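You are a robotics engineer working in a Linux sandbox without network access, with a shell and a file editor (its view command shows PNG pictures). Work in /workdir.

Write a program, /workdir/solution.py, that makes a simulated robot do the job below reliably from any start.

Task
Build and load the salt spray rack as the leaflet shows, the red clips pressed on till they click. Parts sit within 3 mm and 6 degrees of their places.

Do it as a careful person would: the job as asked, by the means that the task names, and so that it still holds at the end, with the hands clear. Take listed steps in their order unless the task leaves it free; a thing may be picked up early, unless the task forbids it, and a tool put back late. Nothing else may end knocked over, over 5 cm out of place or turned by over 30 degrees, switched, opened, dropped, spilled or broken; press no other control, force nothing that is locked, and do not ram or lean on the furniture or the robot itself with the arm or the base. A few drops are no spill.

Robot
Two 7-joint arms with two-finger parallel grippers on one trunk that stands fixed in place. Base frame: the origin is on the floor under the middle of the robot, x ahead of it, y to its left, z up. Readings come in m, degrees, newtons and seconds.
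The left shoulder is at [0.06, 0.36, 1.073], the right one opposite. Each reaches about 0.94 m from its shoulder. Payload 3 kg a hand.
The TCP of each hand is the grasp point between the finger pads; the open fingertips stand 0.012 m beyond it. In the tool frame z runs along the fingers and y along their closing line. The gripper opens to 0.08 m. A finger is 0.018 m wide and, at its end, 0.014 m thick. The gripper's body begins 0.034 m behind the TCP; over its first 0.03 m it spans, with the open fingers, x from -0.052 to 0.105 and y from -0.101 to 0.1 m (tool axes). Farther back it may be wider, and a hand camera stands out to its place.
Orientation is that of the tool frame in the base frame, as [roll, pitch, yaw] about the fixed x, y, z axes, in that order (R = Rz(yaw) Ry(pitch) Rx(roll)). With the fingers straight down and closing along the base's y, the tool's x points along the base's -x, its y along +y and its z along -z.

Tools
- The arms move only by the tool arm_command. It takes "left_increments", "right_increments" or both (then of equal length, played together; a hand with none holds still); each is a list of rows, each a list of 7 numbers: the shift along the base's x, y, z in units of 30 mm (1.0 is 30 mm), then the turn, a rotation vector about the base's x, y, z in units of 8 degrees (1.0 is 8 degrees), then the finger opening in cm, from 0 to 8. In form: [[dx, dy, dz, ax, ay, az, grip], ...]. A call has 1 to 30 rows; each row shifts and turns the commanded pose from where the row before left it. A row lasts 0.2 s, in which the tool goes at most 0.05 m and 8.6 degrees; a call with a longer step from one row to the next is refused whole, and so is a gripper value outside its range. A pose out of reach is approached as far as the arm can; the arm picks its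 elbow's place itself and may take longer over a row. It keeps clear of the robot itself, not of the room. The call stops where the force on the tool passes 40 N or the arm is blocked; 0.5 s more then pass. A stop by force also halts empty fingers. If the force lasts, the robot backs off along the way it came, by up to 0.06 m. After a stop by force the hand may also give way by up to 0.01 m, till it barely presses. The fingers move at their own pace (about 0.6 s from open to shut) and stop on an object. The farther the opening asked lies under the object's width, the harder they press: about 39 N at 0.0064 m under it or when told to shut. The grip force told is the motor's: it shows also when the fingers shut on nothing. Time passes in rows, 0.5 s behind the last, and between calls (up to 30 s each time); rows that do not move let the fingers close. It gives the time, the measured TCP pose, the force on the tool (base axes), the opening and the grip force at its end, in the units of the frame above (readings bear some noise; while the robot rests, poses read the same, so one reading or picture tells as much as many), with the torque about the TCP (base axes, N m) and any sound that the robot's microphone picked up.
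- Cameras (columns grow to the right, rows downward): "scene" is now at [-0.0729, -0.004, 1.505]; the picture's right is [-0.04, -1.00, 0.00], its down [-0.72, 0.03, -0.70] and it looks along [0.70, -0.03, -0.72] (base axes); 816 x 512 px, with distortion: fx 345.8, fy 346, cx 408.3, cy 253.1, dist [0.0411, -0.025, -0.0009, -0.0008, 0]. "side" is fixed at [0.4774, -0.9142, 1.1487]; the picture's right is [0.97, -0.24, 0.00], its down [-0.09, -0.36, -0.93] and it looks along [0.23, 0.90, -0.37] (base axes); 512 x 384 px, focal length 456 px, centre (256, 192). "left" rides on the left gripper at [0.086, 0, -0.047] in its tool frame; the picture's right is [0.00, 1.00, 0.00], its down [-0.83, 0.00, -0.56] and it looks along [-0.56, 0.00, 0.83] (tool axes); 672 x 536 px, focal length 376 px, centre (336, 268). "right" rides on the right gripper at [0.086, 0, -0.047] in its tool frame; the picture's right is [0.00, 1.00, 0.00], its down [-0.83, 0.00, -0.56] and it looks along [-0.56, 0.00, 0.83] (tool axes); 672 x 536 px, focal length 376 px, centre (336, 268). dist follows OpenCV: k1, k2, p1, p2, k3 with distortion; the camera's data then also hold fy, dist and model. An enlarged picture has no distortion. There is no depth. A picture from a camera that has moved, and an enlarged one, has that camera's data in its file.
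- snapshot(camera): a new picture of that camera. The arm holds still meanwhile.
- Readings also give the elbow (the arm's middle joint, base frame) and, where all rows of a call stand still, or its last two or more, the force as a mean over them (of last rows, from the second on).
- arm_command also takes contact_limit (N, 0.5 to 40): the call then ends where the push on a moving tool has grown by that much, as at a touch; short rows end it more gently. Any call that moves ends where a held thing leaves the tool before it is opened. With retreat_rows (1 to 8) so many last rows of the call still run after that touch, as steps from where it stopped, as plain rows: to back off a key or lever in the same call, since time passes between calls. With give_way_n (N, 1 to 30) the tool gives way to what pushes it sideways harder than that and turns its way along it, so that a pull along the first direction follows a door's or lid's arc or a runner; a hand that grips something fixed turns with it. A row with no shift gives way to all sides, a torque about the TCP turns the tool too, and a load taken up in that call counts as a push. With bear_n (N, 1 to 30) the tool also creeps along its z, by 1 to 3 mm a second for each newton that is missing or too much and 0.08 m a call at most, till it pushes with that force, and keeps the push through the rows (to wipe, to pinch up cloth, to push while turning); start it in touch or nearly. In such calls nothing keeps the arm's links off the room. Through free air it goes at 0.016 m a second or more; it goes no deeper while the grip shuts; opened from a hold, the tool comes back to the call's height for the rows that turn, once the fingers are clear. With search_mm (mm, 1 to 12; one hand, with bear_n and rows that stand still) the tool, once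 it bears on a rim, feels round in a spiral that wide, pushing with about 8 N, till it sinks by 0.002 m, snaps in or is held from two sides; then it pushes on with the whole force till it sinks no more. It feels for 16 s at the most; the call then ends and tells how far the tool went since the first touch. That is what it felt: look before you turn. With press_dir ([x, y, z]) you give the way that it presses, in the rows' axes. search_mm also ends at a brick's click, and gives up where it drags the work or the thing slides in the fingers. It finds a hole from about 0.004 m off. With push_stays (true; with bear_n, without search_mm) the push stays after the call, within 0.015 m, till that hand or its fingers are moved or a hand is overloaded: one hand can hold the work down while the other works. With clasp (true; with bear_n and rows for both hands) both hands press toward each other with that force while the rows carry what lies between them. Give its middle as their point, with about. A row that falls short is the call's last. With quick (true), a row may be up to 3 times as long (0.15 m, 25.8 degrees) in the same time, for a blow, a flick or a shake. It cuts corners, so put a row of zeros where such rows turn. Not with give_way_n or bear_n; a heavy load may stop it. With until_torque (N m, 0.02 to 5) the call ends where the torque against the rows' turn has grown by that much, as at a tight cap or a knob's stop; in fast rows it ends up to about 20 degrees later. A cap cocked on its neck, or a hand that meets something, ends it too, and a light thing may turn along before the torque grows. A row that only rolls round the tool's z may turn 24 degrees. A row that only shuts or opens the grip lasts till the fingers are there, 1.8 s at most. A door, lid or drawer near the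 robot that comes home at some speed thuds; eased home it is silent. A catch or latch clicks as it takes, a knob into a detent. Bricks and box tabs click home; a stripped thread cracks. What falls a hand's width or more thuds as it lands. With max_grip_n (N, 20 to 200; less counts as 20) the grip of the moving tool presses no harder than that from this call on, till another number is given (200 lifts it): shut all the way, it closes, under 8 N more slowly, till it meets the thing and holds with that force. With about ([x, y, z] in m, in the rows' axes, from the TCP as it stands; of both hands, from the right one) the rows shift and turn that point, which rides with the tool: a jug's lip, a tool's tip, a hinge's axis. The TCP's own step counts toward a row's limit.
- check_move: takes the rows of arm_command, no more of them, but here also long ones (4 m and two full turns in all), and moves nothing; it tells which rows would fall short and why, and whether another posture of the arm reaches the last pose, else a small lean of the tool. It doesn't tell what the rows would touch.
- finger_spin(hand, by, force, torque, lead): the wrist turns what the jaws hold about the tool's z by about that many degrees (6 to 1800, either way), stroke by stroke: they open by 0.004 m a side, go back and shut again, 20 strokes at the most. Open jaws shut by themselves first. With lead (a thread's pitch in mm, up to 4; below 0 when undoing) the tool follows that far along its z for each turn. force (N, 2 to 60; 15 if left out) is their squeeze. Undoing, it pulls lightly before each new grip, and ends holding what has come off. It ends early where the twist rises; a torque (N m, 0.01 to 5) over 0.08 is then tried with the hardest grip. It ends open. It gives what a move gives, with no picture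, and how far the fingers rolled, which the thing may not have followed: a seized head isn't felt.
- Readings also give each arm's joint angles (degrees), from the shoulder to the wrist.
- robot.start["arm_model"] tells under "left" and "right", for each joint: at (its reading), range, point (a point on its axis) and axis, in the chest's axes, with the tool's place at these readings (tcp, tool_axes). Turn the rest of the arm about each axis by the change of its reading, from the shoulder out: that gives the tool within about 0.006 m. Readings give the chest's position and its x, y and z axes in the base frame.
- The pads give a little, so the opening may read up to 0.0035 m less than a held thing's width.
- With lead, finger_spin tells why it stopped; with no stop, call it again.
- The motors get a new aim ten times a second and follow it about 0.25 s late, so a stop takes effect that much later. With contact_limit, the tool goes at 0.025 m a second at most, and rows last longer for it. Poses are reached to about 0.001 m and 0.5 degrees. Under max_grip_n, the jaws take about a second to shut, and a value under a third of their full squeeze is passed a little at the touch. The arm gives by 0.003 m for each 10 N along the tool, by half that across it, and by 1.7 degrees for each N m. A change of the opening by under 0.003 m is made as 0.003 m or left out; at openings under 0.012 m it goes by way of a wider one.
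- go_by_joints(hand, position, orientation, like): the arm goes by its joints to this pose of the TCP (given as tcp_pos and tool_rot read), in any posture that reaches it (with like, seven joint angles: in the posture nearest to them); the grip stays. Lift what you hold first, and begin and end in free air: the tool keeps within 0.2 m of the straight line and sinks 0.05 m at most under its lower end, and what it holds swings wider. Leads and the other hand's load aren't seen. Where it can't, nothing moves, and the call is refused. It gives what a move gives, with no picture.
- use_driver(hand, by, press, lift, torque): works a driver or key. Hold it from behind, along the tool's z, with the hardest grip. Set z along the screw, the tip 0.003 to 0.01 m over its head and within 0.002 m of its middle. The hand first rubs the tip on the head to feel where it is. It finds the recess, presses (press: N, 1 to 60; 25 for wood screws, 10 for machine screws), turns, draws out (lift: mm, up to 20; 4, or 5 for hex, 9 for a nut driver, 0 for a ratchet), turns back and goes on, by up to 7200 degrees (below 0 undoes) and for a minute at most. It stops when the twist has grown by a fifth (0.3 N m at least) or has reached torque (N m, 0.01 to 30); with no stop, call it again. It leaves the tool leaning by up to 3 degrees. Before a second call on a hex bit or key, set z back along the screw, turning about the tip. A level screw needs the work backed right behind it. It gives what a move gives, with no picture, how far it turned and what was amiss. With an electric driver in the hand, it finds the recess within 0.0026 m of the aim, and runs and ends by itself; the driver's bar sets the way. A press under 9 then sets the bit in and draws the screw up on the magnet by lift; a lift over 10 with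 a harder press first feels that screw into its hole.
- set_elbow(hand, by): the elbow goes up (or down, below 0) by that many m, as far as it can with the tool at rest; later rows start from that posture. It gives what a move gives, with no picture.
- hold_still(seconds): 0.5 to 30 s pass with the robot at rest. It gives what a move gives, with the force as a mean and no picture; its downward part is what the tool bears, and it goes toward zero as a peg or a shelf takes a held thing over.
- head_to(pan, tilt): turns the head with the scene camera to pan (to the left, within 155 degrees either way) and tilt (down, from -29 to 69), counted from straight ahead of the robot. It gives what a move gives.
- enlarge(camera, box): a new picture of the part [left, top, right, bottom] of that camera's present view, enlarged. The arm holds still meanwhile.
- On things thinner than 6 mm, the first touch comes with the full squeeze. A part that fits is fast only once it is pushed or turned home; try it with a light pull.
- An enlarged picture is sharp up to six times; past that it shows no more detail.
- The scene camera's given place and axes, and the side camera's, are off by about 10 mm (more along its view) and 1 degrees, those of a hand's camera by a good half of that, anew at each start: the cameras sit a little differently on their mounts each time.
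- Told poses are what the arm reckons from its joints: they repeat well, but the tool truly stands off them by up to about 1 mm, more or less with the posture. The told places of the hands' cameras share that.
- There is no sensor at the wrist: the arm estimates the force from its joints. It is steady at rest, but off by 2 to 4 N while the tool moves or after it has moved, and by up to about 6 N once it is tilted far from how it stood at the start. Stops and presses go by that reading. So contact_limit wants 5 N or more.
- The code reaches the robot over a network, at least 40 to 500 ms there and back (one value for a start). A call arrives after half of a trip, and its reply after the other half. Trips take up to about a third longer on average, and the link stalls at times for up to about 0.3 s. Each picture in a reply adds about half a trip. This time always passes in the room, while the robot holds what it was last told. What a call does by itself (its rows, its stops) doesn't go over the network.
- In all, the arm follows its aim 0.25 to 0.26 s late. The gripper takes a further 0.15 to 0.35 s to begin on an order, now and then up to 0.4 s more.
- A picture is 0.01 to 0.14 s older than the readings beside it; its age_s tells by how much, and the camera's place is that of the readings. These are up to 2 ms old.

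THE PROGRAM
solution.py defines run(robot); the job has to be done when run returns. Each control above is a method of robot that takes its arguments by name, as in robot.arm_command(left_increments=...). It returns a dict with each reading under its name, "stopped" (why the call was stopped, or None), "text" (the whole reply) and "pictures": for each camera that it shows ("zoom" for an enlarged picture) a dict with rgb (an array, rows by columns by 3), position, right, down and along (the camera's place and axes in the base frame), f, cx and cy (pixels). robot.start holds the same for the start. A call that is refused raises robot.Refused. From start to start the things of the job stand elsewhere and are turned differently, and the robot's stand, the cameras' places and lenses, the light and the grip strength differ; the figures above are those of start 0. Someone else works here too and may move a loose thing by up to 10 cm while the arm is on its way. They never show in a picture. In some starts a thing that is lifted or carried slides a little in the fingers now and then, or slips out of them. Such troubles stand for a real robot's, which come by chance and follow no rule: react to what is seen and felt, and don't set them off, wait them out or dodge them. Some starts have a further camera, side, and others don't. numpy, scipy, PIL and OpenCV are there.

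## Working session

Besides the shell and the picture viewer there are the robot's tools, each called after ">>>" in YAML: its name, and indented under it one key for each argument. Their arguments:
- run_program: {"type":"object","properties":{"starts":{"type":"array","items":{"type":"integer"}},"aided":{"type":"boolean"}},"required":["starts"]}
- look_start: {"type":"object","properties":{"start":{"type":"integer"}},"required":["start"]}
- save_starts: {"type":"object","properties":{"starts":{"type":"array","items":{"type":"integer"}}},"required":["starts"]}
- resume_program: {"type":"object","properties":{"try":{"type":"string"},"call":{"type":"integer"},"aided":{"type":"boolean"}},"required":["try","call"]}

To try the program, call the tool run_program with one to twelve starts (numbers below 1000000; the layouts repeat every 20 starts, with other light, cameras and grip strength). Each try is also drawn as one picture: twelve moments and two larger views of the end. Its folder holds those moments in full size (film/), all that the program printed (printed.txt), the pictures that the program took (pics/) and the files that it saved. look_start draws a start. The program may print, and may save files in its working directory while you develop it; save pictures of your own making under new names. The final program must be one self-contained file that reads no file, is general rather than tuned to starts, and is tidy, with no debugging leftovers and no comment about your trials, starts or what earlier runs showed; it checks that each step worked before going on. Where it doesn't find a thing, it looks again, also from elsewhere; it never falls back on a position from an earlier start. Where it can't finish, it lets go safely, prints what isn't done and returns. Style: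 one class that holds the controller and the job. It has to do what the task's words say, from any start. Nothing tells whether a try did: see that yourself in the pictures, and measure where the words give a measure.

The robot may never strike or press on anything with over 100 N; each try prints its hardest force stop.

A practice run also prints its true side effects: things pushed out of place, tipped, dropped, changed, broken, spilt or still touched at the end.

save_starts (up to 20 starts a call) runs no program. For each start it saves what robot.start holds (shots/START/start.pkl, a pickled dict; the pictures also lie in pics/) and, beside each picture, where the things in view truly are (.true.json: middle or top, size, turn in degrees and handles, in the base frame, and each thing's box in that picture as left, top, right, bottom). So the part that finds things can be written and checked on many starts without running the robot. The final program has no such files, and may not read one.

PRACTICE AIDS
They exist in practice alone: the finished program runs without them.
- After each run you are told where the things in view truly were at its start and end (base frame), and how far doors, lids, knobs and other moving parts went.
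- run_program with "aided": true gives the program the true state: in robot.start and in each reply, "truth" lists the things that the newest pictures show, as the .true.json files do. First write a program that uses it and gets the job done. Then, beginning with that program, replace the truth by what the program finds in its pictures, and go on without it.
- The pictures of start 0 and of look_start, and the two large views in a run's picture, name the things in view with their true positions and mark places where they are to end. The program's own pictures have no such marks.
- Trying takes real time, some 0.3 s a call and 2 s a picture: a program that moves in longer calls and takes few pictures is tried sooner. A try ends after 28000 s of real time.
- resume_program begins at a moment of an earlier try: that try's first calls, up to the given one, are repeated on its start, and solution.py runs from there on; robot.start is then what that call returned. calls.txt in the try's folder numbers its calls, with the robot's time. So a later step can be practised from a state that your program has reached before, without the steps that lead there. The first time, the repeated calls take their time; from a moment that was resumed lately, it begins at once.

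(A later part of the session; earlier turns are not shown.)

```bash
cd /workdir; mkdir -p tmp; cat > tmp/summ.py <<'E'
import pickle, json, glob, sys
for s in map(int,sys.argv[1:]):
    d=pickle.load(open(f'shots/{s}/start.pkl','rb'))
    print('=== start',s,'L',d['left_tcp_pos'],d['left_tool_rot'],'R',d['right_tcp_pos'],d['right_tool_rot'],'head',d['head pan, tilt'],list(d['pictures']), d['chest position'])
    t=json.load(open(f'shots/{s}/pics/000_scene.true.json'))
    for th in sorted(t['things'],key=lambda t:t['name']):
        print('  %-24s'%th['name'],th['centre'],th['size'],'yaw',th['yaw'],'tilt',th['tilt'],th['foot_top_z'], [k for k in th if k not in('name','centre','size','yaw','tilt','foot_top_z','box')])
E
python3 tmp/summ.py 1 2 3 4 5 6 7 8 9 10
```

```text
=== start 1 L [0.6249, 0.2162, 1.0738] [180.0, -0.1, 179.9] R [0.5914, -0.3365, 1.0199] [-180.0, 0.0, -180.0] head [-1.7, 43.0] ['scene', 'right', 'left', 'side'] [0.0, -0.0001, 1.0731]
  fog collector            [0.785, -0.29, 0.778] [0.032, 0.032, 0.06] yaw -90.0 tilt 0 [0.748, 0.808] []
  fog funnel               [0.905, -0.347, 0.757] [0.056, 0.056, 0.063] yaw -20.0 tilt 67 [0.713, 0.8] []
  hanger bar               [0.797, 0.178, 0.764] [0.2, 0.026, 0.012] yaw -95.0 tilt 0 [0.758, 0.77] []
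  hanger bar               [0.927, 0.231, 0.746] [0.2, 0.026, 0.012] yaw 109.0 tilt 0 [0.74, 0.752] []
  locking clip             [0.659, 0.337, 0.748] [0.016, 0.086, 0.02] yaw -85.0 tilt 90 [0.74, 0.756] []
  locking clip             [0.629, 0.004, 0.748] [0.016, 0.086, 0.02] yaw 132.0 tilt 90 [0.74, 0.756] []
  oxide sample bolt        [0.696, -0.365, 0.774] [0.018, 0.021, 0.052] yaw 5.0 tilt 0 [0.748, 0.8] []
  oxide sample bolt        [0.827, -0.443, 0.774] [0.018, 0.021, 0.052] yaw 20.0 tilt 0 [0.748, 0.8] []
  passivated sample bolt   [0.693, -0.244, 0.766] [0.018, 0.021, 0.052] yaw 44.0 tilt 0 [0.74, 0.792] []
  passivated sample bolt   [0.715, -0.29, 0.774] [0.018, 0.021, 0.052] yaw -90.0 tilt 0 [0.748, 0.8] []
  rack cheek               [0.695, 0.272, 0.785] [0.008, 0.09, 0.075] yaw -95.0 tilt 0 [0.748, 0.823] []
  rack cheek               [0.689, 0.207, 0.785] [0.008, 0.09, 0.075] yaw -95.0 tilt 0 [0.748, 0.823] []
  reference panel          [0.785, -0.428, 0.783] [0.05, 0.002, 0.07] yaw -90.0 tilt 0 [0.748, 0.818] []
  specimen board           [0.75, -0.36, 0.756] [0.22, 0.26, 0.032] yaw -90.0 tilt 0 [0.74, 0.772] []
  zinc sample bolt         [0.919, -0.424, 0.766] [0.018, 0.021, 0.052] yaw 91.0 tilt 0 [0.74, 0.792] []
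  zinc sample bolt         [0.727, -0.469, 0.774] [0.018, 0.021, 0.052] yaw -15.0 tilt 0 [0.748, 0.801] []
=== start 2 L [0.5707, 0.1267, 1.0703] [180.0, 0.0, 180.0] R [0.4658, -0.255, 1.0201] [-180.0, 0.0, 180.0] head [-0.8, 43.5] ['scene', 'right', 'left', 'side'] [-0.0, 0.0001, 1.0729]
  fog collector            [0.785, -0.24, 0.778] [0.032, 0.032, 0.06] yaw -90.0 tilt 0 [0.748, 0.808] []
  fog funnel               [0.919, -0.331, 0.771] [0.056, 0.056, 0.063] yaw -154.0 tilt 0 [0.74, 0.803] []
  frame board              [0.765, 0.222, 0.751] [0.22, 0.26, 0.022] yaw -88.0 tilt 0 [0.74, 0.762] []
  hanger bar               [0.805, 0.254, 0.764] [0.2, 0.026, 0.012] yaw -97.0 tilt 0 [0.758, 0.77] []
  hanger bar               [0.868, 0.226, 0.764] [0.2, 0.026, 0.012] yaw -88.0 tilt 0 [0.758, 0.77] []
  locking clip             [0.606, 0.198, 0.748] [0.016, 0.086, 0.02] yaw -2.0 tilt 90 [0.74, 0.756] []
  locking clip             [0.62, 0.071, 0.748] [0.016, 0.086, 0.02] yaw -39.0 tilt 90 [0.74, 0.756] []
  oxide sample bolt        [0.74, -0.313, 0.774] [0.018, 0.021, 0.052] yaw -104.0 tilt 0 [0.748, 0.8] []
  oxide sample bolt        [0.629, -0.297, 0.774] [0.018, 0.021, 0.052] yaw 68.0 tilt 0 [0.748, 0.8] []
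  passivated sample bolt   [0.671, -0.172, 0.748] [0.018, 0.021, 0.052] yaw 64.0 tilt 86 [0.737, 0.758] []
  passivated sample bolt   [0.725, -0.208, 0.774] [0.018, 0.021, 0.052] yaw 89.0 tilt 0 [0.748, 0.8] []
  rack cheek               [0.697, 0.305, 0.785] [0.008, 0.09, 0.075] yaw -88.0 tilt 0 [0.748, 0.823] []
  rack cheek               [0.699, 0.24, 0.785] [0.008, 0.09, 0.075] yaw -88.0 tilt 0 [0.748, 0.823] []
  reference panel          [0.785, -0.378, 0.783] [0.05, 0.002, 0.07] yaw -90.0 tilt 0 [0.748, 0.818] []
  zinc sample bolt         [0.584, -0.323, 0.766] [0.018, 0.021, 0.052] yaw 166.0 tilt 0 [0.74, 0.792] []
  zinc sample bolt         [0.686, -0.45, 0.766] [0.018, 0.021, 0.052] yaw -126.0 tilt 0 [0.74, 0.792] []
=== start 3 L [0.5242, 0.2216, 1.0426] [-180.0, 0.0, -180.0] R [0.5316, -0.1858, 1.0646] [180.0, 0.0, 180.0] head [1.0, 44.1] ['scene', 'right', 'left', 'side'] [-0.0001, -0.0001, 1.0729]
  fog collector            [0.732, -0.178, 0.778] [0.032, 0.032, 0.06] yaw -88.0 tilt 0 [0.748, 0.808] []
  fog funnel               [0.824, -0.226, 0.779] [0.056, 0.056, 0.063] yaw 31.0 tilt 0 [0.748, 0.811] []
  hanger bar               [0.748, 0.299, 0.763] [0.2, 0.026, 0.012] yaw -103.0 tilt 21 [0.748, 0.779] []
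  hanger bar               [0.872, 0.346, 0.752] [0.2, 0.026, 0.012] yaw 72.0 tilt 10 [0.74, 0.764] []
  locking clip             [0.652, 0.264, 0.763] [0.016, 0.086, 0.02] yaw -95.0 tilt 0 [0.753, 0.773] []
  locking clip             [0.599, 0.18, 0.748] [0.016, 0.086, 0.02] yaw 81.0 tilt 90 [0.74, 0.756] []
  oxide sample bolt        [0.664, -0.251, 0.774] [0.018, 0.021, 0.052] yaw -88.0 tilt 0 [0.748, 0.8] []
  oxide sample bolt        [0.862, -0.279, 0.748] [0.018, 0.021, 0.052] yaw -58.0 tilt 86 [0.732, 0.763] []
  passivated sample bolt   [0.628, -0.212, 0.774] [0.018, 0.021, 0.052] yaw 20.0 tilt 0 [0.748, 0.8] []
  passivated sample bolt   [0.664, -0.153, 0.774] [0.018, 0.021, 0.052] yaw 4.0 tilt 0 [0.748, 0.8] []
  rack cheek               [0.669, 0.388, 0.785] [0.008, 0.09, 0.075] yaw -95.0 tilt 0 [0.748, 0.823] []
  rack cheek               [0.663, 0.323, 0.785] [0.008, 0.09, 0.075] yaw -95.0 tilt 0 [0.748, 0.823] []
  reference panel          [0.737, -0.316, 0.783] [0.05, 0.002, 0.07] yaw -88.0 tilt 0 [0.748, 0.818] []
  specimen board           [0.699, -0.249, 0.756] [0.22, 0.26, 0.032] yaw -88.0 tilt 0 [0.74, 0.772] []
  zinc sample bolt         [0.623, -0.307, 0.774] [0.018, 0.021, 0.052] yaw -55.0 tilt 0 [0.748, 0.8] []
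  zinc sample bolt         [0.645, -0.385, 0.766] [0.018, 0.021, 0.052] yaw -21.0 tilt 0 [0.74, 0.792] []
=== start 4 L [0.5816, 0.1095, 1.0555] [179.9, 0.0, 179.9] R [0.5239, -0.3231, 1.0253] [-180.0, -0.2, 179.9] head [-7.1, 44.4] ['scene', 'right', 'left', 'side'] [-0.0001, -0.0, 1.0729]
  fog collector            [0.729, -0.256, 0.778] [0.032, 0.032, 0.06] yaw 80.0 tilt 0 [0.748, 0.808] []
  fog funnel               [0.735, -0.558, 0.771] [0.056, 0.056, 0.063] yaw -131.0 tilt 0 [0.74, 0.803] []
  hanger bar               [0.728, 0.19, 0.764] [0.2, 0.026, 0.012] yaw -98.0 tilt 0 [0.758, 0.77] []
  hanger bar               [0.785, 0.182, 0.764] [0.2, 0.026, 0.012] yaw -98.0 tilt 0 [0.758, 0.77] []
  locking clip             [0.878, 0.159, 0.748] [0.016, 0.086, 0.02] yaw 165.0 tilt 90 [0.74, 0.756] []
  locking clip             [0.592, 0.01, 0.748] [0.016, 0.086, 0.02] yaw 99.0 tilt 90 [0.74, 0.756] []
  oxide sample bolt        [0.721, -0.324, 0.774] [0.018, 0.021, 0.052] yaw -53.0 tilt 0 [0.748, 0.8] []
  oxide sample bolt        [0.579, -0.508, 0.766] [0.018, 0.021, 0.052] yaw 15.0 tilt 0 [0.74, 0.792] []
  passivated sample bolt   [0.603, -0.27, 0.774] [0.018, 0.021, 0.052] yaw 52.0 tilt 0 [0.748, 0.8] []
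  passivated sample bolt   [0.665, -0.29, 0.774] [0.018, 0.021, 0.052] yaw -90.0 tilt 0 [0.748, 0.8] []
  rack cheek               [0.631, 0.29, 0.785] [0.008, 0.09, 0.075] yaw -98.0 tilt 0 [0.748, 0.823] []
  rack cheek               [0.622, 0.226, 0.785] [0.008, 0.09, 0.075] yaw -98.0 tilt 0 [0.748, 0.823] []
  reference panel          [0.735, -0.428, 0.783] [0.05, 0.002, 0.07] yaw -90.0 tilt 0 [0.748, 0.818] []
  specimen board           [0.7, -0.36, 0.756] [0.22, 0.26, 0.032] yaw -90.0 tilt 0 [0.74, 0.772] []
  zinc sample bolt         [0.89, -0.312, 0.766] [0.018, 0.021, 0.052] yaw 45.0 tilt 0 [0.74, 0.792] []
  zinc sample bolt         [0.659, -0.496, 0.766] [0.018, 0.021, 0.052] yaw 158.0 tilt 0 [0.74, 0.792] []
=== start 5 L [0.5781, 0.2396, 1.0294] [180.0, -0.1, -180.0] R [0.5496, -0.2908, 1.075] [180.0, 0.0, -180.0] head [-0.1, 43.8] ['scene', 'right', 'left', 'side'] [0.0002, 0.0001, 1.0729]
  fog collector            [0.729, -0.121, 0.77] [0.032, 0.032, 0.06] yaw 21.0 tilt 53 [0.734, 0.806] []
  fog funnel               [0.593, -0.414, 0.771] [0.056, 0.056, 0.063] yaw -54.0 tilt 0 [0.74, 0.803] []
  frame board              [0.691, 0.258, 0.751] [0.22, 0.26, 0.022] yaw -88.0 tilt 0 [0.74, 0.762] []
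  hanger bar               [0.736, 0.259, 0.764] [0.2, 0.026, 0.012] yaw -88.0 tilt 0 [0.758, 0.77] []
  hanger bar               [0.825, 0.248, 0.759] [0.2, 0.026, 0.012] yaw 74.0 tilt 7 [0.74, 0.778] []
  locking clip             [0.689, 0.413, 0.748] [0.016, 0.086, 0.02] yaw 108.0 tilt 90 [0.74, 0.756] []
  locking clip             [0.55, 0.01, 0.748] [0.016, 0.086, 0.02] yaw -21.0 tilt 90 [0.74, 0.756] []
  oxide sample bolt        [0.709, -0.212, 0.774] [0.018, 0.021, 0.052] yaw -29.0 tilt 0 [0.748, 0.8] []
  oxide sample bolt        [0.894, -0.208, 0.766] [0.018, 0.021, 0.052] yaw -98.0 tilt 0 [0.74, 0.792] []
  passivated sample bolt   [0.586, -0.124, 0.766] [0.018, 0.021, 0.052] yaw -176.0 tilt 0 [0.74, 0.792] []
  passivated sample bolt   [0.665, -0.19, 0.774] [0.018, 0.021, 0.052] yaw -90.0 tilt 0 [0.748, 0.8] []
  rack cheek               [0.623, 0.34, 0.785] [0.008, 0.09, 0.075] yaw -88.0 tilt 0 [0.748, 0.823] []
  rack cheek               [0.625, 0.275, 0.785] [0.008, 0.09, 0.075] yaw -88.0 tilt 0 [0.748, 0.823] []
  reference panel          [0.735, -0.328, 0.783] [0.05, 0.002, 0.07] yaw -90.0 tilt 0 [0.748, 0.818] []
  zinc sample bolt         [0.859, -0.341, 0.766] [0.018, 0.021, 0.052] yaw -55.0 tilt 0 [0.74, 0.792] []
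  zinc sample bolt         [0.69, -0.344, 0.774] [0.018, 0.021, 0.052] yaw -173.0 tilt 0 [0.748, 0.8] []
=== start 6 L [0.5528, 0.2193, 0.9905] [180.0, 0.0, -180.0] R [0.5031, -0.2249, 1.0563] [-180.0, 0.0, -180.0] head [1.5, 42.6] ['scene', 'right', 'left', 'side'] [0.0, 0.0, 1.073]
  fog collector            [0.757, -0.159, 0.778] [0.032, 0.032, 0.06] yaw 100.0 tilt 0 [0.748, 0.808] []
  fog funnel               [0.845, -0.322, 0.779] [0.056, 0.056, 0.063] yaw -177.0 tilt 0 [0.748, 0.811] []
  frame board              [0.76, 0.265, 0.751] [0.22, 0.26, 0.022] yaw -90.0 tilt 0 [0.74, 0.762] []
  hanger bar               [0.805, 0.265, 0.764] [0.2, 0.026, 0.012] yaw -90.0 tilt 0 [0.758, 0.77] []
  hanger bar               [0.905, 0.219, 0.753] [0.2, 0.026, 0.012] yaw -53.0 tilt 5 [0.74, 0.765] []
  locking clip             [0.741, 0.423, 0.748] [0.016, 0.086, 0.02] yaw 68.0 tilt 90 [0.74, 0.756] []
  locking clip             [0.692, 0.132, 0.75] [0.016, 0.086, 0.02] yaw -91.0 tilt 180 [0.74, 0.76] []
  oxide sample bolt        [0.707, -0.229, 0.774] [0.018, 0.021, 0.052] yaw 41.0 tilt 0 [0.748, 0.8] []
  oxide sample bolt        [0.628, -0.402, 0.766] [0.018, 0.021, 0.052] yaw 164.0 tilt 0 [0.74, 0.792] []
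  passivated sample bolt   [0.64, -0.161, 0.774] [0.018, 0.021, 0.052] yaw -132.0 tilt 0 [0.748, 0.8] []
  passivated sample bolt   [0.788, -0.203, 0.774] [0.018, 0.021, 0.052] yaw 10.0 tilt 0 [0.748, 0.8] []
  rack cheek               [0.695, 0.35, 0.785] [0.008, 0.09, 0.075] yaw -90.0 tilt 0 [0.748, 0.823] []
  rack cheek               [0.695, 0.285, 0.785] [0.008, 0.09, 0.075] yaw -90.0 tilt 0 [0.748, 0.823] []
  reference panel          [0.785, -0.328, 0.783] [0.05, 0.002, 0.07] yaw -90.0 tilt 0 [0.748, 0.818] []
  zinc sample bolt         [0.679, -0.382, 0.766] [0.018, 0.021, 0.052] yaw -117.0 tilt 0 [0.74, 0.792] []
  zinc sample bolt         [0.69, -0.313, 0.774] [0.018, 0.021, 0.052] yaw -29.0 tilt 0 [0.748, 0.8] []
=== start 7 L [0.5852, 0.1783, 1.0484] [180.0, -0.1, 180.0] R [0.5663, -0.3339, 0.9985] [-180.0, 0.1, -179.9] head [-0.6, 43.7] ['scene', 'right', 'left', 'side'] [0.0, -0.0001, 1.073]
  fog collector            [0.735, -0.19, 0.778] [0.032, 0.032, 0.06] yaw -90.0 tilt 0 [0.748, 0.808] []
  fog funnel               [0.879, -0.327, 0.771] [0.056, 0.056, 0.063] yaw 148.0 tilt 0 [0.74, 0.803] []
  hanger bar               [0.755, 0.265, 0.764] [0.2, 0.026, 0.012] yaw -90.0 tilt 0 [0.758, 0.77] []
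  hanger bar               [0.864, 0.327, 0.746] [0.2, 0.026, 0.012] yaw -89.0 tilt 0 [0.74, 0.752] []
  locking clip             [0.656, 0.399, 0.75] [0.016, 0.086, 0.02] yaw 90.0 tilt 180 [0.74, 0.76] []
  locking clip             [0.562, 0.108, 0.748] [0.016, 0.086, 0.02] yaw -165.0 tilt 90 [0.74, 0.756] []
  oxide sample bolt        [0.729, -0.251, 0.774] [0.018, 0.021, 0.052] yaw 160.0 tilt 0 [0.748, 0.8] []
  oxide sample bolt        [0.698, -0.458, 0.766] [0.018, 0.021, 0.052] yaw 111.0 tilt 0 [0.74, 0.792] []
  passivated sample bolt   [0.562, -0.122, 0.766] [0.018, 0.021, 0.052] yaw 140.0 tilt 0 [0.74, 0.792] []
  passivated sample bolt   [0.665, -0.19, 0.774] [0.018, 0.021, 0.052] yaw -90.0 tilt 0 [0.748, 0.8] []
  rack cheek               [0.645, 0.35, 0.785] [0.008, 0.09, 0.075] yaw -90.0 tilt 0 [0.748, 0.823] []
  rack cheek               [0.645, 0.285, 0.785] [0.008, 0.09, 0.075] yaw -90.0 tilt 0 [0.748, 0.823] []
  reference panel          [0.735, -0.328, 0.783] [0.05, 0.002, 0.07] yaw -90.0 tilt 0 [0.748, 0.818] []
  specimen board           [0.7, -0.26, 0.756] [0.22, 0.26, 0.032] yaw -90.0 tilt 0 [0.74, 0.772] []
  zinc sample bolt         [0.777, -0.315, 0.774] [0.018, 0.021, 0.052] yaw 167.0 tilt 0 [0.748, 0.8] []
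  zinc sample bolt         [0.681, -0.351, 0.774] [0.018, 0.021, 0.052] yaw -161.0 tilt 0 [0.748, 0.8] []
=== start 8 L [0.5875, 0.2268, 1.0856] [-180.0, 0.0, -180.0] R [0.4882, -0.2644, 1.0266] [180.0, 0.1, -179.9] head [-2.8, 45.2] ['scene', 'right', 'left', 'side'] [0.0001, -0.0, 1.0729]
  fog collector            [0.738, -0.152, 0.778] [0.032, 0.032, 0.06] yaw 124.0 tilt 0 [0.748, 0.808] []
  fog funnel               [0.786, -0.23, 0.779] [0.056, 0.056, 0.063] yaw 9.0 tilt 0 [0.748, 0.811] []
  hanger bar               [0.729, 0.326, 0.764] [0.2, 0.026, 0.012] yaw -86.0 tilt 0 [0.758, 0.77] []
  hanger bar               [0.879, 0.223, 0.746] [0.2, 0.026, 0.012] yaw 91.0 tilt 0 [0.74, 0.752] []
  locking clip             [0.529, 0.249, 0.75] [0.016, 0.086, 0.02] yaw -160.0 tilt 180 [0.74, 0.76] []
  locking clip             [0.574, -0.007, 0.748] [0.016, 0.086, 0.02] yaw -84.0 tilt 90 [0.74, 0.756] []
  oxide sample bolt        [0.681, -0.239, 0.774] [0.018, 0.021, 0.052] yaw 5.0 tilt 0 [0.748, 0.8] []
  oxide sample bolt        [0.79, -0.335, 0.774] [0.018, 0.021, 0.052] yaw -116.0 tilt 0 [0.748, 0.8] []
  passivated sample bolt   [0.55, -0.181, 0.766] [0.018, 0.021, 0.052] yaw 3.0 tilt 0 [0.74, 0.792] []
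  passivated sample bolt   [0.656, -0.142, 0.753] [0.018, 0.021, 0.052] yaw 173.0 tilt 96 [0.737, 0.769] []
  rack cheek               [0.608, 0.349, 0.785] [0.008, 0.09, 0.075] yaw -83.0 tilt 0 [0.748, 0.823] []
  rack cheek               [0.617, 0.285, 0.785] [0.008, 0.09, 0.075] yaw -83.0 tilt 0 [0.748, 0.823] []
  reference panel          [0.735, -0.328, 0.783] [0.05, 0.002, 0.07] yaw -90.0 tilt 0 [0.748, 0.818] []
  specimen board           [0.7, -0.26, 0.756] [0.22, 0.26, 0.032] yaw -90.0 tilt 0 [0.74, 0.772] []
  zinc sample bolt         [0.551, -0.315, 0.766] [0.018, 0.021, 0.052] yaw 163.0 tilt 0 [0.74, 0.792] []
  zinc sample bolt         [0.636, -0.343, 0.774] [0.018, 0.021, 0.052] yaw -53.0 tilt 0 [0.748, 0.8] []
=== start 9 L [0.5295, 0.1431, 1.0865] [180.0, 0.0, -180.0] R [0.5286, -0.2499, 1.0609] [-180.0, 0.0, 180.0] head [2.4, 43.4] ['scene', 'right', 'left', 'side'] [0.0, 0.0001, 1.0731]
  fog collector            [0.785, -0.24, 0.778] [0.032, 0.032, 0.06] yaw -90.0 tilt 0 [0.748, 0.808] []
  fog funnel               [0.946, -0.275, 0.771] [0.056, 0.056, 0.063] yaw -79.0 tilt 0 [0.74, 0.803] []
  hanger bar               [0.779, 0.232, 0.764] [0.2, 0.026, 0.012] yaw -84.0 tilt 0 [0.758, 0.77] []
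  hanger bar               [0.881, 0.242, 0.757] [0.2, 0.026, 0.012] yaw 126.0 tilt 7 [0.74, 0.775] []
  locking clip             [0.78, 0.366, 0.748] [0.016, 0.086, 0.02] yaw 71.0 tilt 90 [0.74, 0.756] []
  locking clip             [0.631, -0.032, 0.748] [0.016, 0.086, 0.02] yaw 160.0 tilt 90 [0.74, 0.756] []
  oxide sample bolt        [0.769, -0.304, 0.774] [0.018, 0.021, 0.052] yaw 160.0 tilt 0 [0.748, 0.8] []
  oxide sample bolt        [0.831, -0.37, 0.774] [0.018, 0.021, 0.052] yaw -162.0 tilt 0 [0.748, 0.8] []
  passivated sample bolt   [0.633, -0.178, 0.766] [0.018, 0.021, 0.052] yaw 40.0 tilt 0 [0.74, 0.792] []
  passivated sample bolt   [0.736, -0.254, 0.774] [0.018, 0.021, 0.052] yaw -117.0 tilt 0 [0.748, 0.8] []
  rack cheek               [0.661, 0.305, 0.785] [0.008, 0.09, 0.075] yaw -84.0 tilt 0 [0.748, 0.823] []
  rack cheek               [0.667, 0.24, 0.785] [0.008, 0.09, 0.075] yaw -84.0 tilt 0 [0.748, 0.823] []
  reference panel          [0.785, -0.378, 0.783] [0.05, 0.002, 0.07] yaw -90.0 tilt 0 [0.748, 0.818] []
  specimen board           [0.75, -0.31, 0.756] [0.22, 0.26, 0.032] yaw -90.0 tilt 0 [0.74, 0.772] []
  zinc sample bolt         [0.587, -0.292, 0.766] [0.018, 0.021, 0.052] yaw -45.0 tilt 0 [0.74, 0.792] []
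  zinc sample bolt         [0.74, -0.369, 0.774] [0.018, 0.021, 0.052] yaw 161.0 tilt 0 [0.748, 0.8] []
=== start 10 L [0.5966, 0.3413, 1.032] [180.0, 0.0, -180.0] R [0.5509, -0.1604, 0.9947] [180.0, 0.0, -180.0] head [0.2, 44.7] ['scene', 'right', 'left', 'side'] [0.0001, -0.0001, 1.0733]
  fog collector            [0.735, -0.14, 0.778] [0.032, 0.032, 0.06] yaw -90.0 tilt 0 [0.748, 0.808] []
  fog funnel               [0.87, -0.16, 0.771] [0.056, 0.056, 0.063] yaw -52.0 tilt 0 [0.74, 0.803] []
  hanger bar               [0.745, 0.347, 0.764] [0.2, 0.026, 0.012] yaw -95.0 tilt 0 [0.758, 0.77] []
  hanger bar               [0.893, 0.356, 0.751] [0.2, 0.026, 0.012] yaw -10.0 tilt 3 [0.74, 0.762] []
  locking clip             [0.627, 0.319, 0.763] [0.016, 0.086, 0.02] yaw -95.0 tilt 0 [0.753, 0.773] []
  locking clip             [0.568, -0.004, 0.748] [0.016, 0.086, 0.02] yaw 84.0 tilt 90 [0.74, 0.756] []
  oxide sample bolt        [0.661, -0.173, 0.774] [0.018, 0.021, 0.052] yaw -179.0 tilt 0 [0.748, 0.8] []
  oxide sample bolt        [0.601, -0.242, 0.774] [0.018, 0.021, 0.052] yaw -44.0 tilt 0 [0.748, 0.8] []
  passivated sample bolt   [0.602, -0.168, 0.774] [0.018, 0.021, 0.052] yaw 159.0 tilt 0 [0.748, 0.8] []
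  passivated sample bolt   [0.667, -0.107, 0.774] [0.018, 0.021, 0.052] yaw 55.0 tilt 0 [0.748, 0.8] []
  rack cheek               [0.643, 0.443, 0.785] [0.008, 0.09, 0.075] yaw -95.0 tilt 0 [0.748, 0.823] []
  rack cheek               [0.637, 0.378, 0.785] [0.008, 0.09, 0.075] yaw -95.0 tilt 0 [0.748, 0.823] []
  reference panel          [0.735, -0.278, 0.783] [0.05, 0.002, 0.07] yaw -90.0 tilt 0 [0.748, 0.818] []
  specimen board           [0.7, -0.21, 0.756] [0.22, 0.26, 0.032] yaw -90.0 tilt 0 [0.74, 0.772] []
  zinc sample bolt         [0.553, -0.061, 0.766] [0.018, 0.021, 0.052] yaw -136.0 tilt 0 [0.74, 0.792] []
  zinc sample bolt         [0.653, -0.339, 0.766] [0.018, 0.021, 0.052] yaw -35.0 tilt 0 [0.74, 0.792] []
```

```bash
cd /workdir; cat > tmp/mont.py <<'E'
import pickle, numpy as np, cv2
for k in range(2):
    ims=[]
    for s in range(10*k,10*k+10):
        d=pickle.load(open(f'shots/{s}/start.pkl','rb'))
        im=d['pictures']['scene']['rgb'][70:330,190:630]
        im=cv2.resize(im,None,fx=1.5,fy=1.5,interpolation=cv2.INTER_CUBIC).copy()
        cv2.putText(im,str(s),(5,25),0,0.9,(255,255,0),2)
        ims.append(im)
    ims+= [np.zeros_like(ims[0])]*2
    M=np.vstack([np.hstack(ims[i:i+3]) for i in range(0,12,3)])
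    cv2.imwrite(f'tmp/m{k}.png',M[...,::-1])
E
python3 tmp/mont.py
```

```text
(no output)
```

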